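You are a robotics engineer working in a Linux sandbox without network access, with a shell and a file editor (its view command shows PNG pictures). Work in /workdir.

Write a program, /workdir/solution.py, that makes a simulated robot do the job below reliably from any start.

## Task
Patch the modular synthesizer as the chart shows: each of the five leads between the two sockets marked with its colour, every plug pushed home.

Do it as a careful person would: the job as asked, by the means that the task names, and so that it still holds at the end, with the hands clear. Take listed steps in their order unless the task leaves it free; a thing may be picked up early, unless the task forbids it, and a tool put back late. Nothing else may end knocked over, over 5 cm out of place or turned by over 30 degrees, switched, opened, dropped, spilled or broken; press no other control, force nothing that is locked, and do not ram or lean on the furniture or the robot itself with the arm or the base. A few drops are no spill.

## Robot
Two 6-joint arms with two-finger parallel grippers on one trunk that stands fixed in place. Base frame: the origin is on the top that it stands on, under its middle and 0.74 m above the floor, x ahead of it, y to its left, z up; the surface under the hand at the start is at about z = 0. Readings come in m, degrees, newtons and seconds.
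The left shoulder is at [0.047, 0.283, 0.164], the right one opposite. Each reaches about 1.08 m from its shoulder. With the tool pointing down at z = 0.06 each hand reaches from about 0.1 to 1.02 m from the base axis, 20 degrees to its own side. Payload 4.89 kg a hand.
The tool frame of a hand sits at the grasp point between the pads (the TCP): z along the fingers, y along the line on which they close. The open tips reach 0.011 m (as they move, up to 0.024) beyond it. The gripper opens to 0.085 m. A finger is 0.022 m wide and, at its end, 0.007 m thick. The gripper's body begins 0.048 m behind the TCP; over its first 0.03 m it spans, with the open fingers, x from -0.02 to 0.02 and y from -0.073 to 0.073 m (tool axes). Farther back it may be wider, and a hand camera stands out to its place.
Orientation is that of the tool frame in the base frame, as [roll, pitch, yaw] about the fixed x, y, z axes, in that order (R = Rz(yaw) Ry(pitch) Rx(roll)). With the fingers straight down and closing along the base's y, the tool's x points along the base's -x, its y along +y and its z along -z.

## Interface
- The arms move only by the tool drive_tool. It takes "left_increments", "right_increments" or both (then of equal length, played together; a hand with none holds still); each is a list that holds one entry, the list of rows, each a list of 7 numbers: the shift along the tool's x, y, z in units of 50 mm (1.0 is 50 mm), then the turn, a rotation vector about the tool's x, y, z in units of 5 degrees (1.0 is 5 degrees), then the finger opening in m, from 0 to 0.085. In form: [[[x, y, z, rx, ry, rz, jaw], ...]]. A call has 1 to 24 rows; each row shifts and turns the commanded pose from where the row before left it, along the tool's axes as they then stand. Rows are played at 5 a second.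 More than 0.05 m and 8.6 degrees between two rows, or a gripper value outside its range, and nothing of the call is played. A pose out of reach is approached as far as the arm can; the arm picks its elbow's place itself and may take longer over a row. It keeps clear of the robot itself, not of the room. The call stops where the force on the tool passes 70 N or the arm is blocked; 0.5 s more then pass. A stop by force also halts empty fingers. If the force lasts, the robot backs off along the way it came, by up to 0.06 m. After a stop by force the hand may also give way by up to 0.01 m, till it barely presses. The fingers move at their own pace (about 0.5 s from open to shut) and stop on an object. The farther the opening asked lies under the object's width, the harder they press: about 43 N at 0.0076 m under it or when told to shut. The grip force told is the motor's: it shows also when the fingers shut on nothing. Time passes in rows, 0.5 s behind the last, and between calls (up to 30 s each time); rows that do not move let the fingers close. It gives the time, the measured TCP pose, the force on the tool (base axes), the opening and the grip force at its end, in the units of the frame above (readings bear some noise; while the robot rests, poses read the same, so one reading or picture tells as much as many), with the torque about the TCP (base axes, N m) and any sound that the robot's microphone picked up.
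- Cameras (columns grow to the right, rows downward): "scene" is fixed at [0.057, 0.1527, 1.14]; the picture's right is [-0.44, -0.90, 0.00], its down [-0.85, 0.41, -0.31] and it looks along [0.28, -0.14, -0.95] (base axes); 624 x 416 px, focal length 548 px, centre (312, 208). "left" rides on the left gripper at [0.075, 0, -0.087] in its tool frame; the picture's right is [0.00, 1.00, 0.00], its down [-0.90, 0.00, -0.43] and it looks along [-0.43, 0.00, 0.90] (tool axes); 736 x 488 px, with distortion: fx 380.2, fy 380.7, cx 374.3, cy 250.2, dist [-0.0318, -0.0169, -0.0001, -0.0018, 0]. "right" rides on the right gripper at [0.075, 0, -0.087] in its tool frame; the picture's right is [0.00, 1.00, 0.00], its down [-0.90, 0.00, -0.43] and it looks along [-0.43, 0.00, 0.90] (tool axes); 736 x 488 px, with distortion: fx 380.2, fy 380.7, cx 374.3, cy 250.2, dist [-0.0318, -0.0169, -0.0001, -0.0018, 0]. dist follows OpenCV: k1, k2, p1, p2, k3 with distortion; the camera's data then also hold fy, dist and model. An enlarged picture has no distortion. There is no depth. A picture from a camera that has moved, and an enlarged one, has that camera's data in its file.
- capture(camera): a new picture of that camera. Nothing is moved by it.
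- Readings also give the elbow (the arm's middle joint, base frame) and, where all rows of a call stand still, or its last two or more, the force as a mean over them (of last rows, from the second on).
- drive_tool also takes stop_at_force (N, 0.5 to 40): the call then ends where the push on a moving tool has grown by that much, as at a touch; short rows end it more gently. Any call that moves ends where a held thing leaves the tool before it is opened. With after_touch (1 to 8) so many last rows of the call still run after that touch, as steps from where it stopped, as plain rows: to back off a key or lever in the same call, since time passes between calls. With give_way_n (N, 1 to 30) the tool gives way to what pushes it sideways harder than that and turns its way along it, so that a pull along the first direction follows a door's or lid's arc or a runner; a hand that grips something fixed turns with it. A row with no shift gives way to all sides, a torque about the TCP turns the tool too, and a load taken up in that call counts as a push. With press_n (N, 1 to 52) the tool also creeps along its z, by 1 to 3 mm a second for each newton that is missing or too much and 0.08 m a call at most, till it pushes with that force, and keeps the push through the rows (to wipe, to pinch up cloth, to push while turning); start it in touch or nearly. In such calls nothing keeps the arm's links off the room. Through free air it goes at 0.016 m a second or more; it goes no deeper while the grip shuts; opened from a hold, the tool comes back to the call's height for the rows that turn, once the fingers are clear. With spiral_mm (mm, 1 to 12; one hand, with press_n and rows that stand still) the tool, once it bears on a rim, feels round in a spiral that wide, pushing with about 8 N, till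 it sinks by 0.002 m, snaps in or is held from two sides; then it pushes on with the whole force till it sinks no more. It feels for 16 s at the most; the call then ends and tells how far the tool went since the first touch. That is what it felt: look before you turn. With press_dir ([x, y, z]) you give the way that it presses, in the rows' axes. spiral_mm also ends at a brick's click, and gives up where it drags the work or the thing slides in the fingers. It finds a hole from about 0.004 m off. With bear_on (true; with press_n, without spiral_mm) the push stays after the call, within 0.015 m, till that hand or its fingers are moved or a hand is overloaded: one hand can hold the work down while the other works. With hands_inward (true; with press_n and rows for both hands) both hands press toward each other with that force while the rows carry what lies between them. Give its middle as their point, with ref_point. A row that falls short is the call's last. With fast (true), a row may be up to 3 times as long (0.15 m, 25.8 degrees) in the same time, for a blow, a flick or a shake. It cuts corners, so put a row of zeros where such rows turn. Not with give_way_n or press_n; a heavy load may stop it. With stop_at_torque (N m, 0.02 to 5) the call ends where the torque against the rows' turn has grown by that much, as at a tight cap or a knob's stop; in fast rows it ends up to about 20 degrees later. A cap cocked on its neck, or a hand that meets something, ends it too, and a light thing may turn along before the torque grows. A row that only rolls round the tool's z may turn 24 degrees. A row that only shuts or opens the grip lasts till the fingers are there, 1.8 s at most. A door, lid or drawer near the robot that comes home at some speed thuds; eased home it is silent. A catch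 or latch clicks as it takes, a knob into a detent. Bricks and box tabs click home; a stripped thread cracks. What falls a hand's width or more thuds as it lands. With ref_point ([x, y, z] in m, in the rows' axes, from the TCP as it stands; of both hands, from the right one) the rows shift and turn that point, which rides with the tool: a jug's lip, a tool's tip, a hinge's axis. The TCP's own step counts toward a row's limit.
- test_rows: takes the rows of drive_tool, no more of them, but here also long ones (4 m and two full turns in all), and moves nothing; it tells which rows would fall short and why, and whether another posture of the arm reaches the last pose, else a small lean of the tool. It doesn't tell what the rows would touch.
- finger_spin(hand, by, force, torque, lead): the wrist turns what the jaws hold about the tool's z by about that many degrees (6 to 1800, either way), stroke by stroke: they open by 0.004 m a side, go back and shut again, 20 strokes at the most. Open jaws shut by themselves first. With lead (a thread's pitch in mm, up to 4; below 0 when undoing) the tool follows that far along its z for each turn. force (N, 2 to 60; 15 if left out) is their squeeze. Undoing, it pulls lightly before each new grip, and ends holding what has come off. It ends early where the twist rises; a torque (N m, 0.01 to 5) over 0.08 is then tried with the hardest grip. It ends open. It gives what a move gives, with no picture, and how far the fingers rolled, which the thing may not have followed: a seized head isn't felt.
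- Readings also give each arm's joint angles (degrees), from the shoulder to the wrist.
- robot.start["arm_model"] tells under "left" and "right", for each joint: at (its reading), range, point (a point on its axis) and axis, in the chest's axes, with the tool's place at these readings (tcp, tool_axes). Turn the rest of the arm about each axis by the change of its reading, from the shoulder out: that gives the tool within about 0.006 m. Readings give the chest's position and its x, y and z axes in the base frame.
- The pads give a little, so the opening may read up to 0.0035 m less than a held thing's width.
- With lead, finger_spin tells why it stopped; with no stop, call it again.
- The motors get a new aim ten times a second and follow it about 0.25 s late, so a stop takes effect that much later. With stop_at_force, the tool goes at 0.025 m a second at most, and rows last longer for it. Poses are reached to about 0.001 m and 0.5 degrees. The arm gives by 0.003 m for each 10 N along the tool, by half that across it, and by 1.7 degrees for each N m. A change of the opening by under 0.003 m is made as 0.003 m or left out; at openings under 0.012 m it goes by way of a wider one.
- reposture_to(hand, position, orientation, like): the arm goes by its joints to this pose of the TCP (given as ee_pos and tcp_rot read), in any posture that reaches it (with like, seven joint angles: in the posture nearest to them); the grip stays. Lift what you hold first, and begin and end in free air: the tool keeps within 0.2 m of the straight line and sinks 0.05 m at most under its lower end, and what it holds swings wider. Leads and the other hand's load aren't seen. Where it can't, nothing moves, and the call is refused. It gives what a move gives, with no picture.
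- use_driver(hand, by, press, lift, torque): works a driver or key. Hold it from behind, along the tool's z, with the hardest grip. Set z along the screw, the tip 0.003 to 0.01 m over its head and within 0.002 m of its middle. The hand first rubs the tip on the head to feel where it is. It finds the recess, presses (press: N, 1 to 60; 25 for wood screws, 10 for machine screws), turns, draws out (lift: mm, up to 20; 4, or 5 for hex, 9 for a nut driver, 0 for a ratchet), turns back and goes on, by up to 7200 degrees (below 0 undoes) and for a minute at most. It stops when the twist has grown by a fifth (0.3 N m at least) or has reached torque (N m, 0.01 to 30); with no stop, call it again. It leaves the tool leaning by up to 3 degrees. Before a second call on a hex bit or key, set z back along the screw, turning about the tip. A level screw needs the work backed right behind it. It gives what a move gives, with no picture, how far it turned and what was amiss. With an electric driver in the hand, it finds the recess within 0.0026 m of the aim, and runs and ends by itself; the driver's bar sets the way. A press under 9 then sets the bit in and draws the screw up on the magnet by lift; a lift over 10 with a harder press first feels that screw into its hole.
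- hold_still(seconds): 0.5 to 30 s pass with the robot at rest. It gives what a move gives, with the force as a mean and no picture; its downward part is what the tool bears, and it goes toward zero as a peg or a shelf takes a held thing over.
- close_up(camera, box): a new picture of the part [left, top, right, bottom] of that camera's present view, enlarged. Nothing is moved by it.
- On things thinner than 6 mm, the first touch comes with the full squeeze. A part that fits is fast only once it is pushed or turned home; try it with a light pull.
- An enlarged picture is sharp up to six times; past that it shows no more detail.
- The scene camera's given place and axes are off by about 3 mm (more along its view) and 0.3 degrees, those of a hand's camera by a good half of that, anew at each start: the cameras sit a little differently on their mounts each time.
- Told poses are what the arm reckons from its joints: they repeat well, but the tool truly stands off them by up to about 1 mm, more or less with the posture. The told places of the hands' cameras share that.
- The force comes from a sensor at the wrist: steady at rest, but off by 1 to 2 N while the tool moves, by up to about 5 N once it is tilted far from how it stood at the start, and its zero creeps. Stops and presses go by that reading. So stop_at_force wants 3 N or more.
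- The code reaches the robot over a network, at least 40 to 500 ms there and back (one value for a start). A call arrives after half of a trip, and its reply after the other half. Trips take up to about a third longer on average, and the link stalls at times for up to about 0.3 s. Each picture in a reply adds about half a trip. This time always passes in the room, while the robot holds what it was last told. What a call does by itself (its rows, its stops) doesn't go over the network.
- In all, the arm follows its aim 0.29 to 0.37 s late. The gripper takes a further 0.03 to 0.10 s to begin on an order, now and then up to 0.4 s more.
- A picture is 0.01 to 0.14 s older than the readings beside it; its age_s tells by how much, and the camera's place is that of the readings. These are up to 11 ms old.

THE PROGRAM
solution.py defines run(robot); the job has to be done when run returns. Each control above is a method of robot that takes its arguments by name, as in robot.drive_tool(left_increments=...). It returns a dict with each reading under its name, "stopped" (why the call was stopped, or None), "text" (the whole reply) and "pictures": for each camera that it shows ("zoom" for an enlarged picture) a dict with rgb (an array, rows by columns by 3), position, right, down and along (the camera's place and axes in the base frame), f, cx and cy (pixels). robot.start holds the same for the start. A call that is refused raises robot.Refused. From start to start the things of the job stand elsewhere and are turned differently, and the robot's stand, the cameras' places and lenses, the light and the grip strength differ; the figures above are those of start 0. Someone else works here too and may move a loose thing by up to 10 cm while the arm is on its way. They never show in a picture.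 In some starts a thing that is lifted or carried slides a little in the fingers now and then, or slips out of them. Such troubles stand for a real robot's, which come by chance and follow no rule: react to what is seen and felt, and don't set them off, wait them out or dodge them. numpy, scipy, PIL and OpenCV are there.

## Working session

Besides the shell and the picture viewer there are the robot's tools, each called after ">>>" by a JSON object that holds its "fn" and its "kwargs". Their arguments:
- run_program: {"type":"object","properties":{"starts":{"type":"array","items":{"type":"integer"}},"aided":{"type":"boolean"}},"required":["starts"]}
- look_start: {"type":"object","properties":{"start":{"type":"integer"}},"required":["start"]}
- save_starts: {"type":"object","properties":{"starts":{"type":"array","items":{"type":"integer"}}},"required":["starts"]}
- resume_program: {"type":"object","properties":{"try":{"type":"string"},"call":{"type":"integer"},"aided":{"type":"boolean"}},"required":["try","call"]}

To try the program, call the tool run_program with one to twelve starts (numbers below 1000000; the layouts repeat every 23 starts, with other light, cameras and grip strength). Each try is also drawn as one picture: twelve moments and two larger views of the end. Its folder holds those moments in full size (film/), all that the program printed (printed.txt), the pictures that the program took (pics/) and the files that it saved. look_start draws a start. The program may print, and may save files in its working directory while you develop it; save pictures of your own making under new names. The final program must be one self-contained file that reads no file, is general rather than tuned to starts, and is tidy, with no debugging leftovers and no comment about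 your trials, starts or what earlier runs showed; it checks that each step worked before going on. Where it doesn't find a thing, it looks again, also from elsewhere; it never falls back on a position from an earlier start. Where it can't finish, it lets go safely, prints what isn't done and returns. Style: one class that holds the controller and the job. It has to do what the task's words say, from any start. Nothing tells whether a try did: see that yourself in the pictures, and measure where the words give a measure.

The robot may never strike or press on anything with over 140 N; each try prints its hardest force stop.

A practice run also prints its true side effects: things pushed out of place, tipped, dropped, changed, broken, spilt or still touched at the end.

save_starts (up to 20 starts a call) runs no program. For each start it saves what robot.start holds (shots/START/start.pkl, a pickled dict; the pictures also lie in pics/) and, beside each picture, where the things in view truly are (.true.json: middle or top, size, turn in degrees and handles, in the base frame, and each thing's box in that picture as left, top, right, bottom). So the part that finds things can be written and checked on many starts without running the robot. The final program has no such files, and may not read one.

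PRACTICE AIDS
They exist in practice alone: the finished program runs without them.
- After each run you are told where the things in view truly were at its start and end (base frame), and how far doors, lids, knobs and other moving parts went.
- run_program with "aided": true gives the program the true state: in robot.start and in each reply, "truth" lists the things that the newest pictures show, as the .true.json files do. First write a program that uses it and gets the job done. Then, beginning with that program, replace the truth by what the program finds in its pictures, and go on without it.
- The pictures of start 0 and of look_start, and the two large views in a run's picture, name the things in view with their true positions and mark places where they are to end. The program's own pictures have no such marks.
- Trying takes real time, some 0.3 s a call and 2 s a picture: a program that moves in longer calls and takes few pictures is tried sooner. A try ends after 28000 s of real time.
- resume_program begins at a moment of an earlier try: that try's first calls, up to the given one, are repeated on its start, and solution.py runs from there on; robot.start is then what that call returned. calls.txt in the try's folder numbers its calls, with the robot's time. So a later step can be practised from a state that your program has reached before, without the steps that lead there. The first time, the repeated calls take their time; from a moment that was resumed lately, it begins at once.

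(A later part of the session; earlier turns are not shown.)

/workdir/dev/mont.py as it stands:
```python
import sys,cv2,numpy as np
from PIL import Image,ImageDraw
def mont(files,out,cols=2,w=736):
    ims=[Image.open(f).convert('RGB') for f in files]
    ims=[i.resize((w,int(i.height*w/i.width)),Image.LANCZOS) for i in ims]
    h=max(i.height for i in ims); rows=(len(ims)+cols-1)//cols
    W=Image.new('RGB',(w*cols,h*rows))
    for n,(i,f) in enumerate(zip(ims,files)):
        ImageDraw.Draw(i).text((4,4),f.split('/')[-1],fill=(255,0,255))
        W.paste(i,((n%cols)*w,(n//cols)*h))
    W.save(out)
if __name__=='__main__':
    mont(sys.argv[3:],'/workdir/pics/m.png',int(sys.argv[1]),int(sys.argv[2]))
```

>>> {"fn": "run_program", "kwargs": {"starts": [149,150,151,152,153,154,155,156,157,158,159,160]}}

```text
start 149: the program ran to its end; ended at 1639 s after 704 calls; force stops 0; side effects: none; picture: runs/054_start149/film.png
truly, at the start (base frame, m): red patch lead middle [0.264, 0.417, 0.003]; red patch plug middle [0.246, 0.288, 0.007], turned 35.0 degrees; red patch plug middle [0.294, 0.29, 0.007], turned 171.0 degrees; yellow patch lead middle [0.342, 0.478, 0.003]; yellow patch plug middle [0.332, 0.349, 0.007], turned 26.0 degrees; yellow patch plug middle [0.38, 0.354, 0.007], turned 179.0 degrees; blue patch plug middle [0.27, -0.263, 0.007], turned -26.0 degrees; green patch lead middle [0.534, 0.467, 0.003]; green patch plug middle [0.447, 0.371, 0.007], turned 97.0 degrees; green patch plug middle [0.488, 0.346, 0.007], turned 115.0 degrees; purple patch lead middle [0.36, -0.377, 0.003]; purple patch plug middle [0.395, -0.252, 0.007], turned -51.0 degrees; purple patch plug middle [0.438, -0.273, 0.007], turned -44.0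 degrees; patch chart middle [0.622, 0.041, 0.133], turned -90.0 degrees
truly, at the end (base frame, m): red patch lead middle [0.387, 0.207, 0.098]; red patch plug middle [0.387, 0.109, 0.066], turned 155.0 degrees; red patch plug middle [0.387, 0.183, 0.066], turned -143.0 degrees; yellow patch lead middle [0.337, 0.053, 0.112]; yellow patch plug middle [0.387, -0.039, 0.066], turned 132.0 degrees; yellow patch plug middle [0.337, 0.183, 0.066], turned -123.0 degrees; blue patch lead middle [0.378, 0.132, 0.123]; blue patch plug middle [0.337, 0.109, 0.066], turned -122.0 degrees; blue patch plug middle [0.387, 0.035, 0.066], turned -121.0 degrees; green patch lead middle [0.315, -0.085, 0.098]; green patch plug middle [0.387, -0.113, 0.066], turned 130.0 degrees; green patch plug middle [0.287, 0.035, 0.066], turned -130.0 degrees; purple patch lead middle [0.387, -0.118, 0.096]; purple patch plug middle [0.337, -0.113, 0.066], turned 88.0 degrees; purple patch plug middle [0.337, -0.039, 0.066], turned 10.0 degrees

start 150: the program ran to its end; ended at 1856 s after 803 calls; force stops 0; side effects: none; picture: runs/054_start150/film.png
truly, at the start (base frame, m): red patch lead middle [0.217, 0.47, 0.003]; red patch plug middle [0.155, 0.356, 0.007], turned 15.0 degrees; red patch plug middle [0.201, 0.341, 0.007], turned 150.0 degrees; yellow patch lead middle [0.359, 0.451, 0.004]; yellow patch plug middle [0.306, 0.332, 0.007], turned 164.0 degrees; yellow patch plug middle [0.354, 0.321, 0.007], turned 167.0 degrees; blue patch lead middle [0.024, -0.216, 0.003]; blue patch plug middle [0.108, -0.117, 0.007], turned 168.0 degrees; green patch lead middle [0.431, 0.441, 0.004]; green patch plug middle [0.458, 0.315, 0.007], turned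 21.0 degrees; green patch plug middle [0.502, 0.332, 0.007], turned 27.0 degrees; purple patch plug middle [0.32, -0.287, 0.007], turned -18.0 degrees; patch chart middle [0.578, 0.041, 0.133], turned -89.0 degrees
truly, at the end (base frame, m): red patch lead middle [0.39, 0.166, 0.095]; red patch plug middle [0.337, 0.183, 0.066], turned 46.0 degrees; red patch plug middle [0.337, 0.109, 0.066], turned -86.0 degrees; yellow patch lead middle [0.308, 0.058, 0.108]; yellow patch plug middle [0.337, -0.039, 0.066], turned 66.0 degrees; yellow patch plug middle [0.287, 0.183, 0.066], turned 22.0 degrees; blue patch lead middle [0.352, 0.119, 0.13]; blue patch plug middle [0.287, 0.109, 0.066], turned -122.0 degrees; blue patch plug middle [0.337, 0.035, 0.066], turned -138.0 degrees; green patch lead middle [0.27, -0.083, 0.11]; green patch plug middle [0.337, -0.113, 0.066], turned 138.0 degrees; green patch plug middle [0.237, 0.035, 0.066], turned -91.0 degrees; purple patch lead middle [0.285, -0.137, 0.095]; purple patch plug middle [0.287, -0.039, 0.066], turned 140.0 degrees; purple patch plug middle [0.287, -0.113, 0.066], turned 129.0 degrees

start 151: the program ran to its end; ended at 1618 s after 683 calls; force stops 0; side effects: none; picture: runs/054_start151/film.png
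truly, at the start (base frame, m): red patch plug middle [0.26, 0.24, 0.007], turned 171.0 degrees; yellow patch lead middle [0.382, 0.42, 0.004]; yellow patch plug middle [0.335, 0.299, 0.007], turned 160.0 degrees; yellow patch plug middle [0.381, 0.292, 0.007], turned 175.0 degrees; blue patch lead middle [0.247, -0.422, 0.003]; blue patch plug middle [0.233, -0.293, 0.007], turned -14.0 degrees; blue patch plug middle [0.28, -0.296, 0.007], turned -167.0 degrees; green patch lead middle [0.423, 0.425, 0.004]; green patch plug middle [0.446, 0.289, 0.007], turned -159.0 degrees; green patch plug middle [0.486, 0.323, 0.007], turned 19.0 degrees; purple patch lead middle [0.452, -0.437, 0.003]; purple patch plug middle [0.364, -0.341, 0.007], turned 10.0 degrees; purple patch plug middle [0.405, -0.316, 0.007], turned 15.0 degrees; patch chart middle [0.62, -0.016, 0.133], turned -92.0 degrees
truly, at the end (base frame, m): red patch lead middle [0.449, 0.101, 0.091]; red patch plug middle [0.387, 0.133, 0.066], turned 70.0 degrees; red patch plug middle [0.387, 0.059, 0.066], turned -122.0 degrees; yellow patch lead middle [0.337, 0.004, 0.106]; yellow patch plug middle [0.387, -0.089, 0.066], turned 122.0 degrees; yellow patch plug middle [0.337, 0.133, 0.066], turned -119.0 degrees; blue patch lead middle [0.398, 0.072, 0.124]; blue patch plug middle [0.337, 0.059, 0.066], turned -127.0 degrees; blue patch plug middle [0.387, -0.015, 0.066], turned -107.0 degrees; green patch lead middle [0.307, -0.116, 0.149]; green patch plug middle [0.287, -0.015, 0.066], turned 3.0 degrees; green patch plug middle [0.387, -0.163, 0.066], turned 81.0 degrees; purple patch lead middle [0.312, -0.185, 0.136]; purple patch plug middle [0.337, -0.089, 0.066], turned 173.0 degrees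; purple patch plug middle [0.337, -0.163, 0.066], turned 103.0 degrees

start 152: the program ran to its end; ended at 1657 s after 653 calls; force stops 0; side effects: none; picture: runs/054_start152/film.png
truly, at the start (base frame, m): red patch lead middle [0.282, 0.349, 0.003]; red patch plug middle [0.195, 0.256, 0.007], turned -15.0 degrees; red patch plug middle [0.235, 0.225, 0.007], turned 131.0 degrees; yellow patch lead middle [0.322, 0.388, 0.005]; yellow patch plug middle [0.35, 0.265, 0.007], turned 13.0 degrees; yellow patch plug middle [0.378, 0.272, 0.007], turned 20.0 degrees; blue patch lead middle [0.297, -0.403, 0.003]; blue patch plug middle [0.244, -0.285, 0.007], turned 4.0 degrees; blue patch plug middle [0.29, -0.274, 0.007], turned -149.0 degrees; green patch lead middle [0.536, 0.399, 0.003]; green patch plug middle [0.5, 0.275, 0.007], turned 123.0 degrees; green patch plug middle [0.548, 0.27, 0.007], turned 140.0 degrees; purple patch lead middle [0.409, -0.435, 0.003]; purple patch plug middle [0.447, -0.311, 0.007], turned -53.0 degrees; purple patch plug middle [0.49, -0.333, 0.007], turned -46.0 degrees; patch chart middle [0.62, -0.026, 0.133], turned -88.0 degrees
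truly, at the end (base frame, m): red patch lead middle [0.449, 0.097, 0.091]; red patch plug middle [0.387, 0.133, 0.066], turned 40.0 degrees; red patch plug middle [0.387, 0.059, 0.066], turned -129.0 degrees; yellow patch lead middle [0.398, 0.036, 0.12]; yellow patch plug middle [0.387, -0.089, 0.066], turned 180.0 degrees; yellow patch plug middle [0.337, 0.133, 0.066], turned -149.0 degrees; blue patch lead middle [0.4, 0.069, 0.132]; blue patch plug middle [0.337, 0.059, 0.066], turned -115.0 degrees; blue patch plug middle [0.387, -0.015, 0.066], turned -106.0 degrees; green patch lead middle [0.315, -0.129, 0.128]; green patch plug middle [0.387, -0.163, 0.066], turned 129.0 degrees; green patch plug middle [0.287, -0.015, 0.066], turned -122.0 degrees; purple patch lead middle [0.377, -0.178, 0.116]; purple patch plug middle [0.337, -0.163, 0.066], turned 95.0 degrees; purple patch plug middle [0.337, -0.089, 0.066], turned -6.0 degrees

start 153: the program ran to its end; ended at 3517 s after 1503 calls; force stops 0; side effects: none; picture: runs/054_start153/film.png
truly, at the start (base frame, m): red patch lead middle [0.193, 0.301, 0.003]; red patch plug middle [0.165, 0.174, 0.007], turned 31.0 degrees; red patch plug middle [0.213, 0.173, 0.007], turned 166.0 degrees; yellow patch lead middle [0.366, 0.359, 0.005]; blue patch lead middle [0.412, -0.454, 0.005]; blue patch plug middle [0.32, -0.364, 0.007], turned 32.0 degrees; blue patch plug middle [0.357, -0.335, 0.007], turned 45.0 degrees; green patch lead middle [0.454, 0.371, 0.005]; green patch plug middle [0.479, 0.246, 0.007], turned -161.0 degrees; green patch plug middle [0.525, 0.26, 0.007], turned 25.0 degrees; purple patch lead middle [0.435, -0.437, 0.005]; purple patch plug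 middle [0.431, -0.309, 0.007], turned -13.0 degrees; purple patch plug middle [0.478, -0.313, 0.007], turned 175.0 degrees; patch chart middle [0.629, -0.05, 0.133], turned -89.0 degrees
truly, at the end (base frame, m): red patch lead middle [0.434, 0.142, 0.111]; red patch plug middle [0.387, 0.133, 0.066], turned -114.0 degrees; red patch plug middle [0.387, 0.059, 0.066], turned -44.0 degrees; yellow patch lead middle [0.317, -0.004, 0.118]; yellow patch plug middle [0.337, 0.133, 0.066], turned -84.0 degrees; yellow patch plug middle [0.387, -0.089, 0.066], turned -117.0 degrees; blue patch lead middle [0.335, 0.066, 0.125]; blue patch plug middle [0.387, -0.015, 0.066], turned 24.0 degrees; blue patch plug middle [0.337, 0.059, 0.066], turned 160.0 degrees; green patch lead middle [0.318, -0.131, 0.108]; green patch plug middle [0.387, -0.163, 0.066], turned 123.0 degrees; green patch plug middle [0.287, -0.015, 0.066], turned -90.0 degrees; purple patch lead middle [0.382, -0.182, 0.125]; purple patch plug middle [0.337, -0.163, 0.066], turned 93.0 degrees; purple patch plug middle [0.337, -0.089, 0.066], turned -7.0 degrees

start 154: the program ran to its end; ended at 1557 s after 677 calls; force stops 0; side effects: none; picture: runs/054_start154/film.png
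truly, at the start (base frame, m): red patch lead middle [0.294, 0.345, 0.003]; yellow patch lead middle [0.392, 0.417, 0.003]; yellow patch plug middle [0.32, 0.309, 0.007], turned -11.0 degrees; yellow patch plug middle [0.364, 0.29, 0.007], turned 149.0 degrees; blue patch lead middle [0.213, -0.447, 0.003]; blue patch plug middle [0.207, -0.317, 0.007], turned -18.0 degrees; blue patch plug middle [0.254, -0.323, 0.007], turned -170.0 degrees; green patch lead middle [0.534, 0.412, 0.003]; green patch plug middle [0.452, 0.312, 0.007], turned 100.0 degrees; green patch plug middle [0.494, 0.289, 0.007], turned 118.0 degrees; purple patch lead middle [0.359, -0.443, 0.003]; purple patch plug middle [0.36, -0.313, 0.007], turned -34.0 degrees; purple patch plug middle [0.407, -0.322, 0.007], turned -29.0 degrees; patch chart middle [0.627, -0.058, 0.133], turned -89.0 degrees
truly, at the end (base frame, m): red patch lead middle [0.366, 0.131, 0.089]; red patch plug middle [0.387, 0.059, 0.066], turned -99.0 degrees; red patch plug middle [0.387, 0.133, 0.066], turned 151.0 degrees; yellow patch lead middle [0.368, 0.006, 0.113]; yellow patch plug middle [0.337, 0.133, 0.066], turned 97.0 degrees; yellow patch plug middle [0.387, -0.089, 0.066], turned 67.0 degrees; blue patch lead middle [0.385, 0.079, 0.125]; blue patch plug middle [0.337, 0.059, 0.066], turned -141.0 degrees; blue patch plug middle [0.387, -0.015, 0.066], turned -138.0 degrees; green patch lead middle [0.317, -0.129, 0.107]; green patch plug middle [0.287, -0.015, 0.066], turned 35.0 degrees; green patch plug middle [0.387, -0.163, 0.066], turned 77.0 degrees; purple patch lead middle [0.393, -0.167, 0.103]; purple patch plug middle [0.337, -0.089, 0.066], turned 172.0 degrees; purple patch plug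 middle [0.337, -0.163, 0.066], turned 110.0 degrees

start 155: the program ran to its end; ended at 1599 s after 717 calls; force stops 0; side effects: none; picture: runs/054_start155/film.png
truly, at the start (base frame, m): red patch lead middle [0.285, 0.395, 0.003]; red patch plug middle [0.248, 0.271, 0.007], turned 27.0 degrees; red patch plug middle [0.296, 0.265, 0.007], turned 162.0 degrees; yellow patch lead middle [0.382, 0.385, 0.003]; yellow patch plug middle [0.353, 0.258, 0.007], turned 17.0 degrees; yellow patch plug middle [0.401, 0.256, 0.007], turned 171.0 degrees; blue patch lead middle [0.311, -0.381, 0.004]; blue patch plug middle [0.229, -0.282, 0.007], turned 32.0 degrees; blue patch plug middle [0.267, -0.258, 0.007], turned 27.0 degrees; green patch lead middle [0.536, 0.386, 0.003]; green patch plug middle [0.453, 0.287, 0.007], turned 100.0 degrees; green patch plug middle [0.495, 0.263, 0.007], turned 117.0 degrees; purple patch lead middle [0.361, -0.426, 0.004]; purple patch plug middle [0.349, -0.297, 0.007], turned 38.0 degrees; purple patch plug middle [0.397, -0.301, 0.007], turned -22.0 degrees; patch chart middle [0.622, -0.092, 0.133], turned -92.0 degrees
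truly, at the end (base frame, m): red patch lead middle [0.449, 0.096, 0.092]; red patch plug middle [0.387, 0.133, 0.066], turned 35.0 degrees; red patch plug middle [0.387, 0.059, 0.066], turned -134.0 degrees; yellow patch lead middle [0.396, 0.044, 0.134]; yellow patch plug middle [0.337, 0.133, 0.066], turned -126.0 degrees; yellow patch plug middle [0.387, -0.089, 0.066], turned -49.0 degrees; blue patch lead middle [0.392, 0.069, 0.149]; blue patch plug middle [0.337, 0.059, 0.066], turned 65.0 degrees; blue patch plug middle [0.387, -0.015, 0.066], turned 166.0 degrees; green patch lead middle [0.315, -0.132, 0.101]; green patch plug middle [0.287, -0.015, 0.066], turned 63.0 degrees; green patch plug middle [0.387, -0.163, 0.066], turned 75.0 degrees; purple patch lead middle [0.396, -0.165, 0.119]; purple patch plug middle [0.337, -0.089, 0.066], turned 172.0 degrees; purple patch plug middle [0.337, -0.163, 0.066], turned 121.0 degrees

start 156: the program ran to its end; ended at 1562 s after 665 calls; force stops 0; side effects: none; picture: runs/054_start156/film.png
truly, at the start (base frame, m): red patch lead middle [0.223, 0.402, 0.003]; red patch plug middle [0.197, 0.275, 0.007], turned 32.0 degrees; red patch plug middle [0.245, 0.274, 0.007], turned 167.0 degrees; yellow patch lead middle [0.312, 0.383, 0.003]; yellow patch plug middle [0.3, 0.254, 0.007], turned 25.0 degrees; yellow patch plug middle [0.348, 0.258, 0.007], turned 178.0 degrees; blue patch lead middle [0.219, -0.379, 0.003]; blue patch plug middle [0.235, -0.25, 0.007], turned -27.0 degrees; green patch lead middle [0.448, 0.395, 0.003]; green patch plug middle [0.478, 0.269, 0.007], turned 153.0 degrees; green patch plug middle [0.522, 0.288, 0.007], turned 170.0 degrees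; purple patch lead middle [0.351, -0.463, 0.003]; purple patch plug middle [0.359, -0.333, 0.007], turned -37.0 degrees; purple patch plug middle [0.405, -0.345, 0.007], turned -31.0 degrees; patch chart middle [0.623, -0.069, 0.133], turned -94.0 degrees
truly, at the end (base frame, m): red patch lead middle [0.449, 0.099, 0.092]; red patch plug middle [0.387, 0.133, 0.066], turned 37.0 degrees; red patch plug middle [0.387, 0.059, 0.066], turned -131.0 degrees; yellow patch lead middle [0.368, 0.007, 0.109]; yellow patch plug middle [0.337, 0.133, 0.066], turned 99.0 degrees; yellow patch plug middle [0.387, -0.089, 0.066], turned 69.0 degrees; blue patch lead middle [0.405, 0.066, 0.111]; blue patch plug middle [0.337, 0.059, 0.066], turned -141.0 degrees; blue patch plug middle [0.387, -0.015, 0.066], turned -101.0 degrees; green patch lead middle [0.306, -0.133, 0.106]; green patch plug middle [0.287, -0.015, 0.066], turned 20.0 degrees; green patch plug middle [0.387, -0.163, 0.066], turned 82.0 degrees; purple patch lead middle [0.323, -0.189, 0.115]; purple patch plug middle [0.337, -0.089, 0.066], turned 163.0 degrees; purple patch plug middle [0.337, -0.163, 0.066], turned 111.0 degrees

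start 157: the program ran to its end; ended at 1606 s after 692 calls; force stops 0; side effects: none; picture: runs/054_start157/film.png
truly, at the start (base frame, m): red patch lead middle [0.221, 0.391, 0.003]; red patch plug middle [0.255, 0.266, 0.007], turned 173.0 degrees; yellow patch lead middle [0.332, 0.404, 0.003]; yellow patch plug middle [0.294, 0.281, 0.007], turned 13.0 degrees; yellow patch plug middle [0.341, 0.275, 0.007], turned 166.0 degrees; blue patch lead middle [0.287, -0.43, 0.003]; blue patch plug middle [0.269, -0.302, 0.007], turned -13.0 degrees; blue patch plug middle [0.317, -0.304, 0.007], turned -165.0 degrees; green patch lead middle [0.506, 0.4, 0.003]; green patch plug middle [0.5, 0.271, 0.007], turned 137.0 degrees; green patch plug middle [0.547, 0.278, 0.007], turned 154.0 degrees; purple patch lead middle [0.545, -0.437, 0.003]; purple patch plug middle [0.475, -0.327, 0.007], turned -1.0 degrees; purple patch plug middle [0.52, -0.309, 0.007], turned 5.0 degrees; patch chart middle [0.621, -0.04, 0.133], turned -91.0 degrees
truly, at the end (base frame, m): red patch lead middle [0.449, 0.098, 0.092]; red patch plug middle [0.387, 0.133, 0.066], turned 35.0 degrees; red patch plug middle [0.387, 0.059, 0.066], turned -137.0 degrees; yellow patch lead middle [0.379, 0.017, 0.118]; yellow patch plug middle [0.337, 0.133, 0.066], turned 96.0 degrees; yellow patch plug middle [0.387, -0.089, 0.066], turned 62.0 degrees; blue patch lead middle [0.409, 0.064, 0.114]; blue patch plug middle [0.337, 0.059, 0.066], turned -135.0 degrees; blue patch plug middle [0.387, -0.015, 0.066], turned -114.0 degrees; green patch lead middle [0.342, -0.143, 0.091]; green patch plug middle [0.387, -0.163, 0.066], turned 131.0 degrees; green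 patch plug middle [0.287, -0.015, 0.066], turned -135.0 degrees; purple patch lead middle [0.376, -0.18, 0.121]; purple patch plug middle [0.337, -0.163, 0.066], turned 98.0 degrees; purple patch plug middle [0.337, -0.089, 0.066], turned -10.0 degrees

start 158: the program ran to its end; ended at 1561 s after 672 calls; force stops 0; side effects: none; picture: runs/054_start158/film.png
truly, at the start (base frame, m): red patch lead middle [0.248, 0.337, 0.003]; red patch plug middle [0.168, 0.229, 0.007], turned 44.0 degrees; red patch plug middle [0.216, 0.217, 0.007], turned 124.0 degrees; yellow patch lead middle [0.335, 0.391, 0.003]; yellow patch plug middle [0.269, 0.278, 0.007], turned -10.0 degrees; yellow patch plug middle [0.317, 0.263, 0.007], turned 155.0 degrees; blue patch plug middle [0.333, -0.349, 0.007], turned -171.0 degrees; green patch lead middle [0.437, 0.373, 0.003]; green patch plug middle [0.431, 0.243, 0.007], turned 132.0 degrees; green patch plug middle [0.479, 0.25, 0.007], turned 149.0 degrees; purple patch lead middle [0.472, -0.45, 0.003]; purple patch plug middle [0.409, -0.336, 0.007], turned -5.0 degrees; purple patch plug middle [0.455, -0.321, 0.007], turned 1.0 degrees; patch chart middle [0.567, -0.047, 0.133], turned -91.0 degrees
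truly, at the end (base frame, m): red patch lead middle [0.315, 0.132, 0.09]; red patch plug middle [0.337, 0.059, 0.066], turned -98.0 degrees; red patch plug middle [0.337, 0.133, 0.066], turned 160.0 degrees; yellow patch lead middle [0.343, 0.03, 0.137]; yellow patch plug middle [0.337, -0.089, 0.066], turned -120.0 degrees; yellow patch plug middle [0.287, 0.133, 0.066], turned -153.0 degrees; blue patch lead middle [0.336, 0.08, 0.121]; blue patch plug middle [0.287, 0.059, 0.066], turned -132.0 degrees; blue patch plug middle [0.337, -0.015, 0.066], turned -140.0 degrees; green patch lead middle [0.261, -0.139, 0.108]; green patch plug middle [0.337, -0.163, 0.066], turned 129.0 degrees; green patch plug middle [0.237, -0.015, 0.066], turned -178.0 degrees; purple patch lead middle [0.34, -0.122, 0.099]; purple patch plug middle [0.287, -0.163, 0.066], turned 101.0 degrees; purple patch plug middle [0.287, -0.089, 0.066], turned -29.0 degrees

start 159: the program ran to its end; ended at 1808 s after 765 calls; force stops 0; side effects: none; picture: runs/054_start159/film.png
truly, at the start (base frame, m): red patch lead middle [0.208, 0.253, 0.003]; red patch plug middle [0.136, 0.145, 0.007], turned 10.0 degrees; red patch plug middle [0.18, 0.126, 0.007], turned 145.0 degrees; yellow patch lead middle [0.323, 0.412, 0.003]; yellow patch plug middle [0.319, 0.282, 0.007], turned 28.0 degrees; yellow patch plug middle [0.367, 0.29, 0.007], turned -178.0 degrees; blue patch lead middle [0.373, -0.446, 0.004]; blue patch plug middle [0.349, -0.318, 0.007], turned -16.0 degrees; blue patch plug middle [0.397, -0.318, 0.007], turned 46.0 degrees; green patch lead middle [0.414, 0.365, 0.003]; green patch plug middle [0.419, 0.236, 0.007], turned 142.0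 degrees; green patch plug middle [0.466, 0.247, 0.007], turned 159.0 degrees; purple patch lead middle [0.422, -0.4, 0.004]; purple patch plug middle [0.446, -0.273, 0.007], turned 161.0 degrees; purple patch plug middle [0.49, -0.289, 0.007], turned 158.0 degrees; patch chart middle [0.626, -0.025, 0.133], turned -89.0 degrees
truly, at the end (base frame, m): red patch lead middle [0.37, 0.153, 0.099]; red patch plug middle [0.387, 0.059, 0.066], turned 156.0 degrees; red patch plug middle [0.387, 0.133, 0.066], turned -135.0 degrees; yellow patch lead middle [0.345, -0.003, 0.117]; yellow patch plug middle [0.387, -0.089, 0.066], turned 28.0 degrees; yellow patch plug middle [0.337, 0.133, 0.066], turned -67.0 degrees; blue patch lead middle [0.397, 0.07, 0.129]; blue patch plug middle [0.387, -0.015, 0.066], turned 44.0 degrees; blue patch plug middle [0.337, 0.059, 0.066], turned 59.0 degrees; green patch lead middle [0.307, -0.131, 0.101]; green patch plug middle [0.287, -0.015, 0.066], turned 23.0 degrees; green patch plug middle [0.387, -0.163, 0.066], turned 76.0 degrees; purple patch lead middle [0.38, -0.171, 0.101]; purple patch plug middle [0.337, -0.163, 0.066], turned 117.0 degrees; purple patch plug middle [0.337, -0.089, 0.066], turned 42.0 degrees

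start 160: the program ran to its end; ended at 1826 s after 828 calls; force stops 0; side effects: none; picture: runs/054_start160/film.png
truly, at the start (base frame, m): red patch lead middle [0.299, 0.459, 0.005]; yellow patch lead middle [0.359, 0.466, 0.005]; yellow patch plug middle [0.326, 0.341, 0.007], turned 162.0 degrees; yellow patch plug middle [0.372, 0.35, 0.009], turned -11.0 degrees; blue patch lead middle [0.281, -0.367, 0.003]; green patch lead middle [0.455, 0.432, 0.003]; green patch plug middle [0.437, 0.304, 0.007], turned 131.0 degrees; green patch plug middle [0.485, 0.306, 0.007], turned 148.0 degrees; purple patch lead middle [0.466, -0.394, 0.003]; purple patch plug middle [0.413, -0.275, 0.007], turned -9.0 degrees; purple patch plug middle [0.46, -0.264, 0.007], turned -4.0 degrees; patch chart middle [0.579, 0.035, 0.133], turned -90.0 degrees
truly, at the end (base frame, m): red patch lead middle [0.387, 0.188, 0.11]; red patch plug middle [0.337, 0.109, 0.066], turned 155.0 degrees; red patch plug middle [0.337, 0.183, 0.066], turned -164.0 degrees; yellow patch lead middle [0.346, 0.078, 0.114]; yellow patch plug middle [0.337, -0.039, 0.066], turned -97.0 degrees; yellow patch plug middle [0.287, 0.183, 0.066], turned -36.0 degrees; blue patch lead middle [0.33, 0.118, 0.156]; blue patch plug middle [0.287, 0.109, 0.066], turned -123.0 degrees; blue patch plug middle [0.337, 0.035, 0.066], turned -2.0 degrees; green patch lead middle [0.264, -0.091, 0.118]; green patch plug middle [0.337, -0.113, 0.066], turned 166.0 degrees; green patch plug middle [0.237, 0.035, 0.066], turned 173.0 degrees; purple patch lead middle [0.348, -0.104, 0.091]; purple patch plug middle [0.287, -0.039, 0.066], turned -175.0 degrees; purple patch plug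 middle [0.287, -0.113, 0.066], turned 138.0 degrees
```

```bash
cd /workdir; md5sum solution.py dev/final_054.py; for d in runs/054_start*; do echo $d printed=$(wc -c < $d/printed.txt) calls=$(wc -l < $d/calls.txt) captures=$(grep -c capture $d/calls.txt); done; ls runs/054_start153 runs/054_start153/film; ls runs/054_start153/pics | wc -l; ls runs/054_start153/pics | head -5; sed -n 1,4p runs/054_start153/calls.txt | cut -c1-250; sed -n 700,706p runs/054_start153/calls.txt | cut -c1-250
```

```text
7bf39db79da56868016e4e7c942680ce  solution.py
7bf39db79da56868016e4e7c942680ce  dev/final_054.py
runs/054_start149 printed=0 calls=704 captures=107
runs/054_start150 printed=0 calls=803 captures=117
runs/054_start151 printed=0 calls=683 captures=98
runs/054_start152 printed=0 calls=653 captures=96
runs/054_start153 printed=0 calls=1503 captures=273
runs/054_start154 printed=0 calls=677 captures=102
runs/054_start155 printed=0 calls=717 captures=97
runs/054_start156 printed=0 calls=665 captures=99
runs/054_start157 printed=0 calls=692 captures=98
runs/054_start158 printed=0 calls=672 captures=100
runs/054_start159 printed=0 calls=765 captures=110
runs/054_start160 printed=0 calls=828 captures=109
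runs/054_start153:
calls.txt
film
film.png
pics
printed.txt
solution.py

runs/054_start153/film:
00_0s.png
01_103s.png
02_167s.png
03_326s.png
04_643s.png
05_889s.png
06_1222s.png
07_1514s.png
08_2067s.png
09_2822s.png
10_3128s.png
11_3517s.png
552
000_left.json
000_left.png
000_right.json
000_right.png
000_scene.json
1 3.9 s drive_tool
2 7.4 s drive_tool
3 7.6 s capture
4 12.0 s drive_tool
700 1580.4 s drive_tool
701 1586.4 s drive_tool
702 1588.1 s drive_tool
703 1588.3 s capture
704 1590.3 s drive_tool
705 1590.6 s capture
706 1594.6 s drive_tool
```

View /workdir/runs/054_start153/film.png

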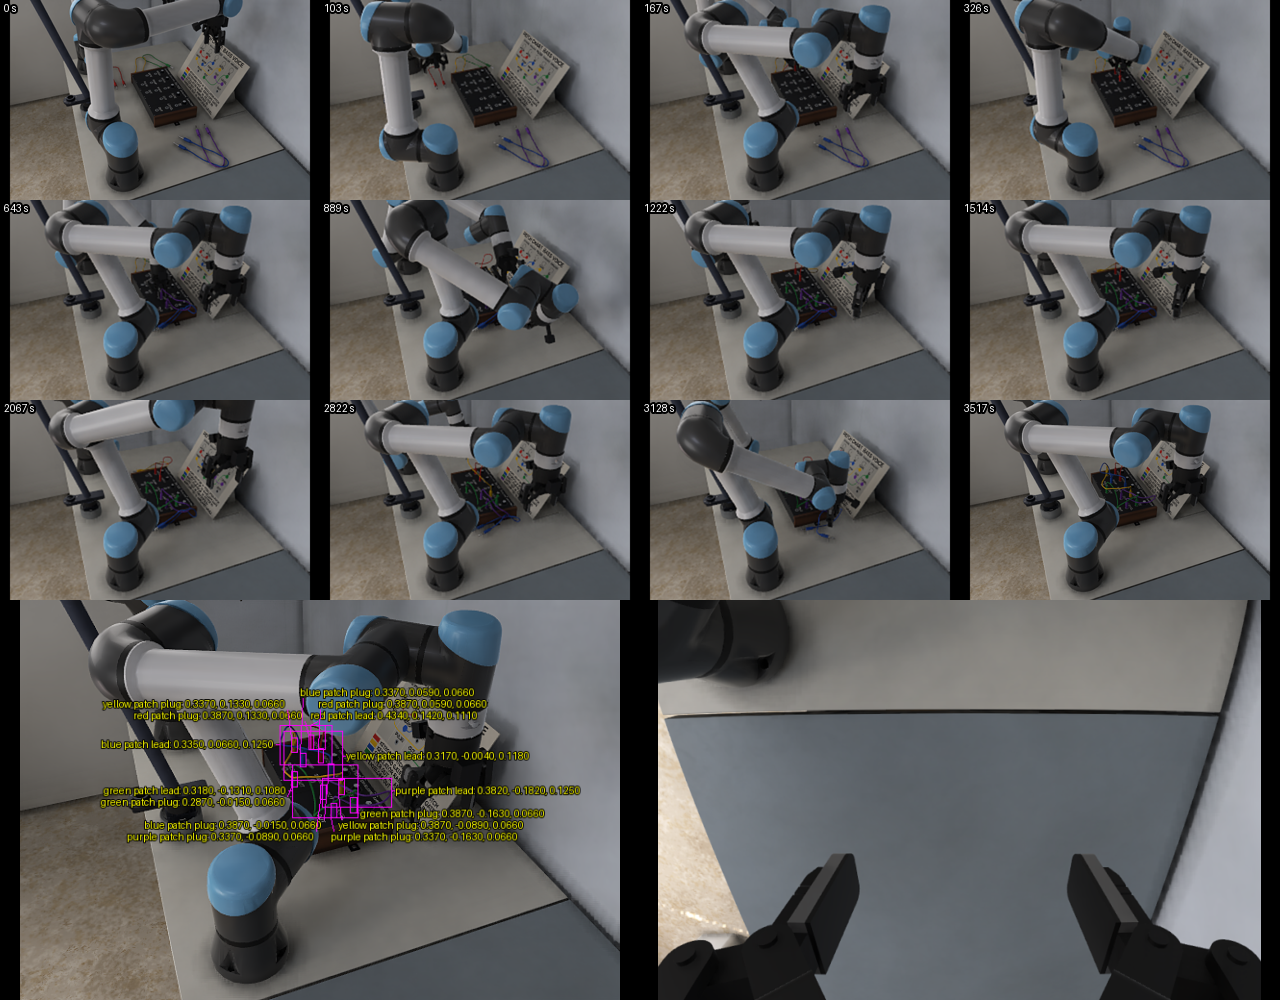

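```bash
cd /workdir; ls runs/054_start153/pics/*.png | sed 's/.*\///' | tr '\n' ' ' | cut -c1-600; echo; grep capture runs/054_start153/calls.txt | awk '{printf "%d:%d ", NR, $2}'; echo; fs=$(ls runs/054_start153/pics/*.png | awk 'NR>=76 && NR<=256 && (NR-76)%4==0'); python3 dev/mont.py 7 280 $fs
```

```text
000_left.png 000_right.png 000_scene.png 004_left.png 006_left.png 009_left.png 011_left.png 014_left.png 018_right.png 020_right.png 023_right.png 025_right.png 028_right.png 031_right.png 033_right.png 040_left.png 042_left.png 049_right.png 051_right.png 055_right.png 065_left.png 067_left.png 086_left.png 1005_right.png 1007_right.png 1013_right.png 1015_right.png 1019_right.png 1021_right.png 1036_right.png 1038_right.png 1053_right.png 1055_right.png 1060_right.png 1062_right.png 1067_right.png 1069_right.png 1072_right.png 1074_right.png 1080_right.png 1082_right.png 1086_right.png 1088

1:7 2:12 3:16 4:20 5:25 6:34 7:38 8:42 9:47 10:51 11:58 12:60 13:76 14:78 15:97 16:99 17:104 18:120 19:122 20:155 21:185 22:201 23:204 24:209 25:211 26:217 27:242 28:245 29:291 30:322 31:351 32:353 33:359 34:382 35:384 36:443 37:500 38:517 39:519 40:524 41:526 42:531 43:562 44:564 45:619 46:645 47:666 48:671 49:687 50:724 51:726 52:802 53:832 54:848 55:851 56:854 57:856 58:861 59:891 60:893 61:944 62:974 63:988 64:990 65:1005 66:1007 67:1011 68:1013 69:1027 70:1055 71:1059 72:1066 73:1068 74:1080 75:1085 76:1093 77:1095 78:1111 79:1115 80:1124 81:1126 82:1143 83:1145 84:1164 85:1167 86:1185 87:1188 88:1204 89:1206 90:1222 91:1224 92:1233 93:1236 94:1240 95:1242 96:1251 97:1253 98:1292 99:1295 100:1312 101:1314 102:1331 103:1333 104:1352 105:1354 106:1374 107:1377 108:1393 109:1396 110:1408 111:1411 112:1426 113:1429 114:1443 115:1445 116:1461 117:1463 118:1481 119:1483 120:1495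 121:1497 122:1506 123:1509 124:1522 125:1524 126:1535 127:1538 128:1554 129:1556 130:1572 131:1575 132:1588 133:1590 134:1607 135:1609 136:1625 137:1627 138:1642 139:1644 140:1662 141:1665 142:1676 143:1679 144:1692 145:1694 146:1710 147:1712 148:1730 149:1732 150:1748 151:1750 152:1767 153:1769 154:1785 155:1787 156:1800 157:1802 158:1817 159:1820 160:1834 161:1836 162:1851 163:1854 164:1868 165:1871 166:1884 167:1887 168:1906 169:1908 170:1927 171:1929 172:1947 173:1950 174:1964 175:1966 176:1981 177:1984 178:1998 179:2001 180:2016 181:2019 182:2038 183:2040 184:2054 185:2057 186:2076 187:2078 188:2095 189:2097 190:2114 191:2116 192:2132 193:2135 194:2151 195:2155 196:2163 197:2165 198:2198 199:2200 200:2245 201:2250 202:2259 203:2262 204:2273 205:2276 206:2280 207:2283 208:2297 209:2299 210:2305 211:2308 212:2349 213:2351 214:2358 215:2360 216:2374 217:2407 218:2409 219:2488 220:2529 221:2547 222:2550 223:2554 224:2559 225:2572 226:2601 227:2603 228:2646 229:2648 230:2655 231:2679 232:2682 233:2727 234:2732 235:2742 236:2769 237:2771 238:2826 239:2856 240:2879 241:2883 242:2901 243:2942 244:2944 245:2958 246:2960 247:2971 248:2975 249:2993 250:3029 251:3031 252:3119 253:3122 254:3131 255:3161 256:3164 257:3250 258:3279 259:3296 260:3298 261:3301 262:3303 263:3308 264:3332 265:3335 266:3390 267:3419 268:3433 269:3448 270:3463 271:3478 272:3493 273:3508 
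```

View /workdir/pics/m.png

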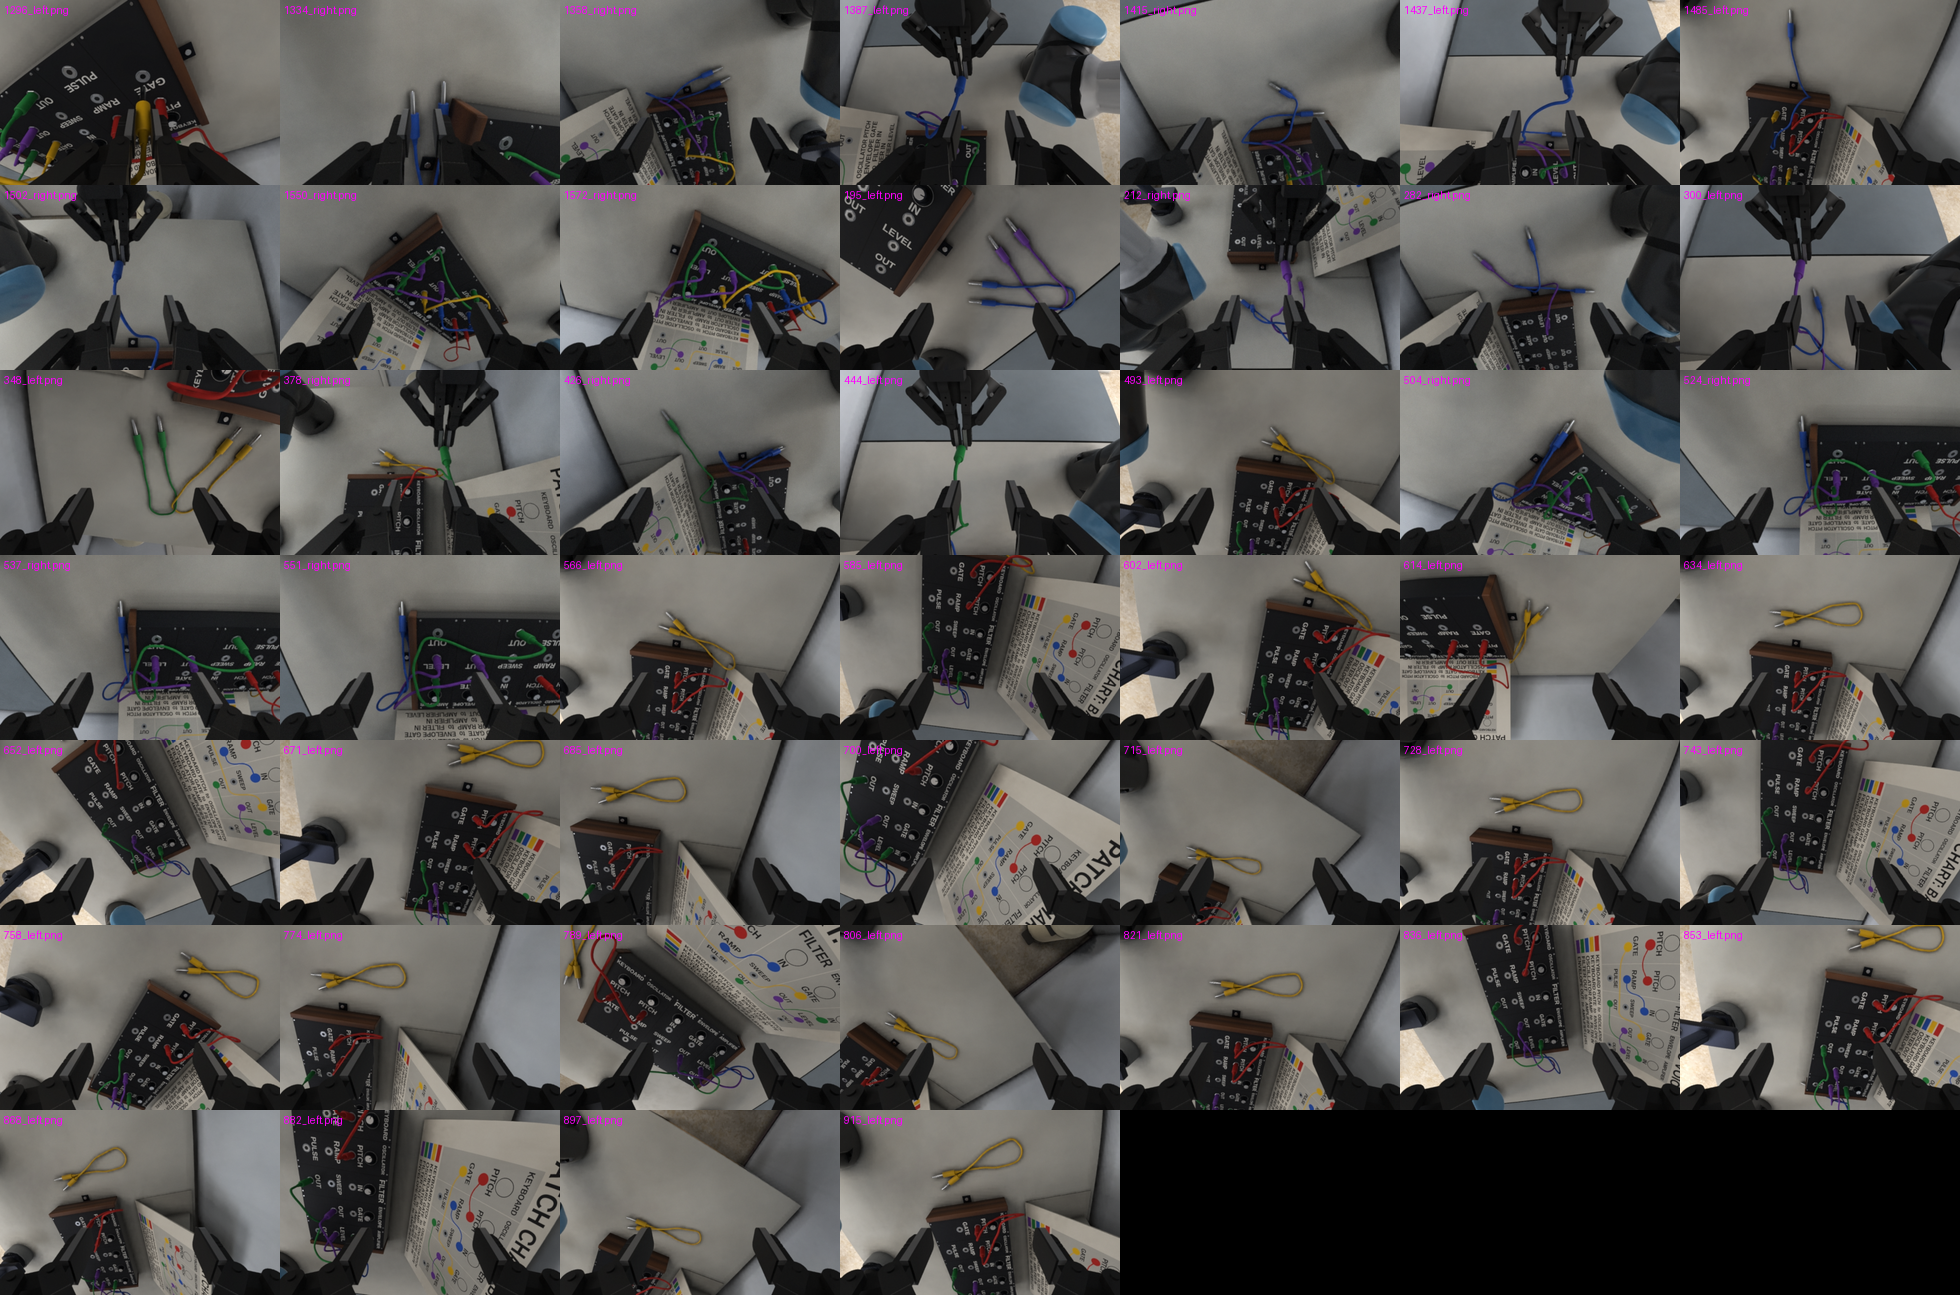

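```bash
cd /workdir; ls runs/054_start153/pics/*.png | sed 's/.*\///;s/.png//;s/_left/L/;s/_right/R/' | sort -n | tr '\n' ' '; echo; cat runs/054_start153/pics/634_left.json; echo; python3 - <<'E'
from PIL import Image
import glob
base='/workdir/runs/054_start153/pics/'
items=[('634_left',(180,40,520,270)),('728_left',(200,40,540,270)),('493_left',(300,100,640,330)),('602_left',(380,0,720,230)),('614_left',(300,60,640,290)),('868_left',(100,40,440,270))]
im=Image.new('RGB',(680*3,460*2))
for i,(n,b) in enumerate(items):
    im.paste(Image.open(base+n+'.png').crop(b).resize((680,460),Image.LANCZOS),(680*(i%3),460*(i//3)))
im.save('/workdir/pics/m.png')
E
```

```text
000L 000R 000_scene 004L 006L 009L 011L 014L 018R 020R 023R 025R 028R 031R 033R 040L 042L 049R 051R 055R 065L 067L 086L 112L 117L 119L 122L 124L 127L 138R 140R 161R 185R 195L 197L 200L 210R 212R 232R 275R 280R 282R 284R 286R 289R 300L 302L 323L 342L 348L 351L 359L 376R 378R 397R 419R 424R 426R 428R 430R 433R 444L 446L 466L 488L 493L 495L 500R 502R 504R 506R 511R 522R 524R 528R 530R 535R 537R 541R 543R 549R 551R 556R 558R 564L 566L 574R 576R 583L 585L 591R 593R 600L 602L 607L 610L 612L 614L 617L 619L 632L 634L 642R 644R 650L 652L 658R 660R 669L 671L 677R 679R 683L 685L 691R 693R 698L 700L 705R 707R 713L 715L 720R 722R 726L 728L 735R 737R 741L 743L 749R 751R 756L 758L 763R 765R 772L 774L 780R 782R 787L 789L 796R 798R 803L 806L 811R 813R 819L 821L 827R 829R 834L 836L 842R 845R 851L 853L 858R 860R 866L 868L 873R 875R 880L 882L 888R 890R 895L 897L 904R 906R 913L 915L 922R 924R 931L 933L 939R 941R 946L 948L 954R 956R 963L 965L 970R 972R 981L 983L 989R 991R 997L 999L 1005R 1007R 1013R 1015R 1019R 1021R 1036R 1038R 1053R 1055R 1060R 1062R 1067R 1069R 1072R 1074R 1080R 1082R 1086R 1088R 1100L 1102L 1105L 1107L 1113L 1126R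 1128R 1147R 1177R 1183R 1185R 1187R 1190R 1196R 1207L 1209L 1224R 1226R 1230R 1240L 1243L 1257R 1260R 1265R 1274L 1276L 1296L 1318L 1325R 1327R 1334R 1349L 1351L 1356R 1358R 1364R 1366R 1373R 1387L 1389L 1415R 1417R 1423R 1435L 1437L 1456L 1478L 1483L 1485L 1487L 1489L 1492L 1502R 1504R 1524R 1545R 1550R 1555L 1560R 1566L 1572R 1577L 
{"position": [0.4131, 0.3708, 0.3866], "right": [0.9849, 0.1728, -0.002], "down": [0.1562, -0.8856, 0.4376], "along": [0.0738, -0.4313, -0.8992], "f": 380.2, "cx": 374.3, "cy": 250.2, "fy": 380.7, "dist": [-0.0318, -0.0169, -0.0001, -0.0018, 0], "model": "radial", "age_s": 0.028}
```

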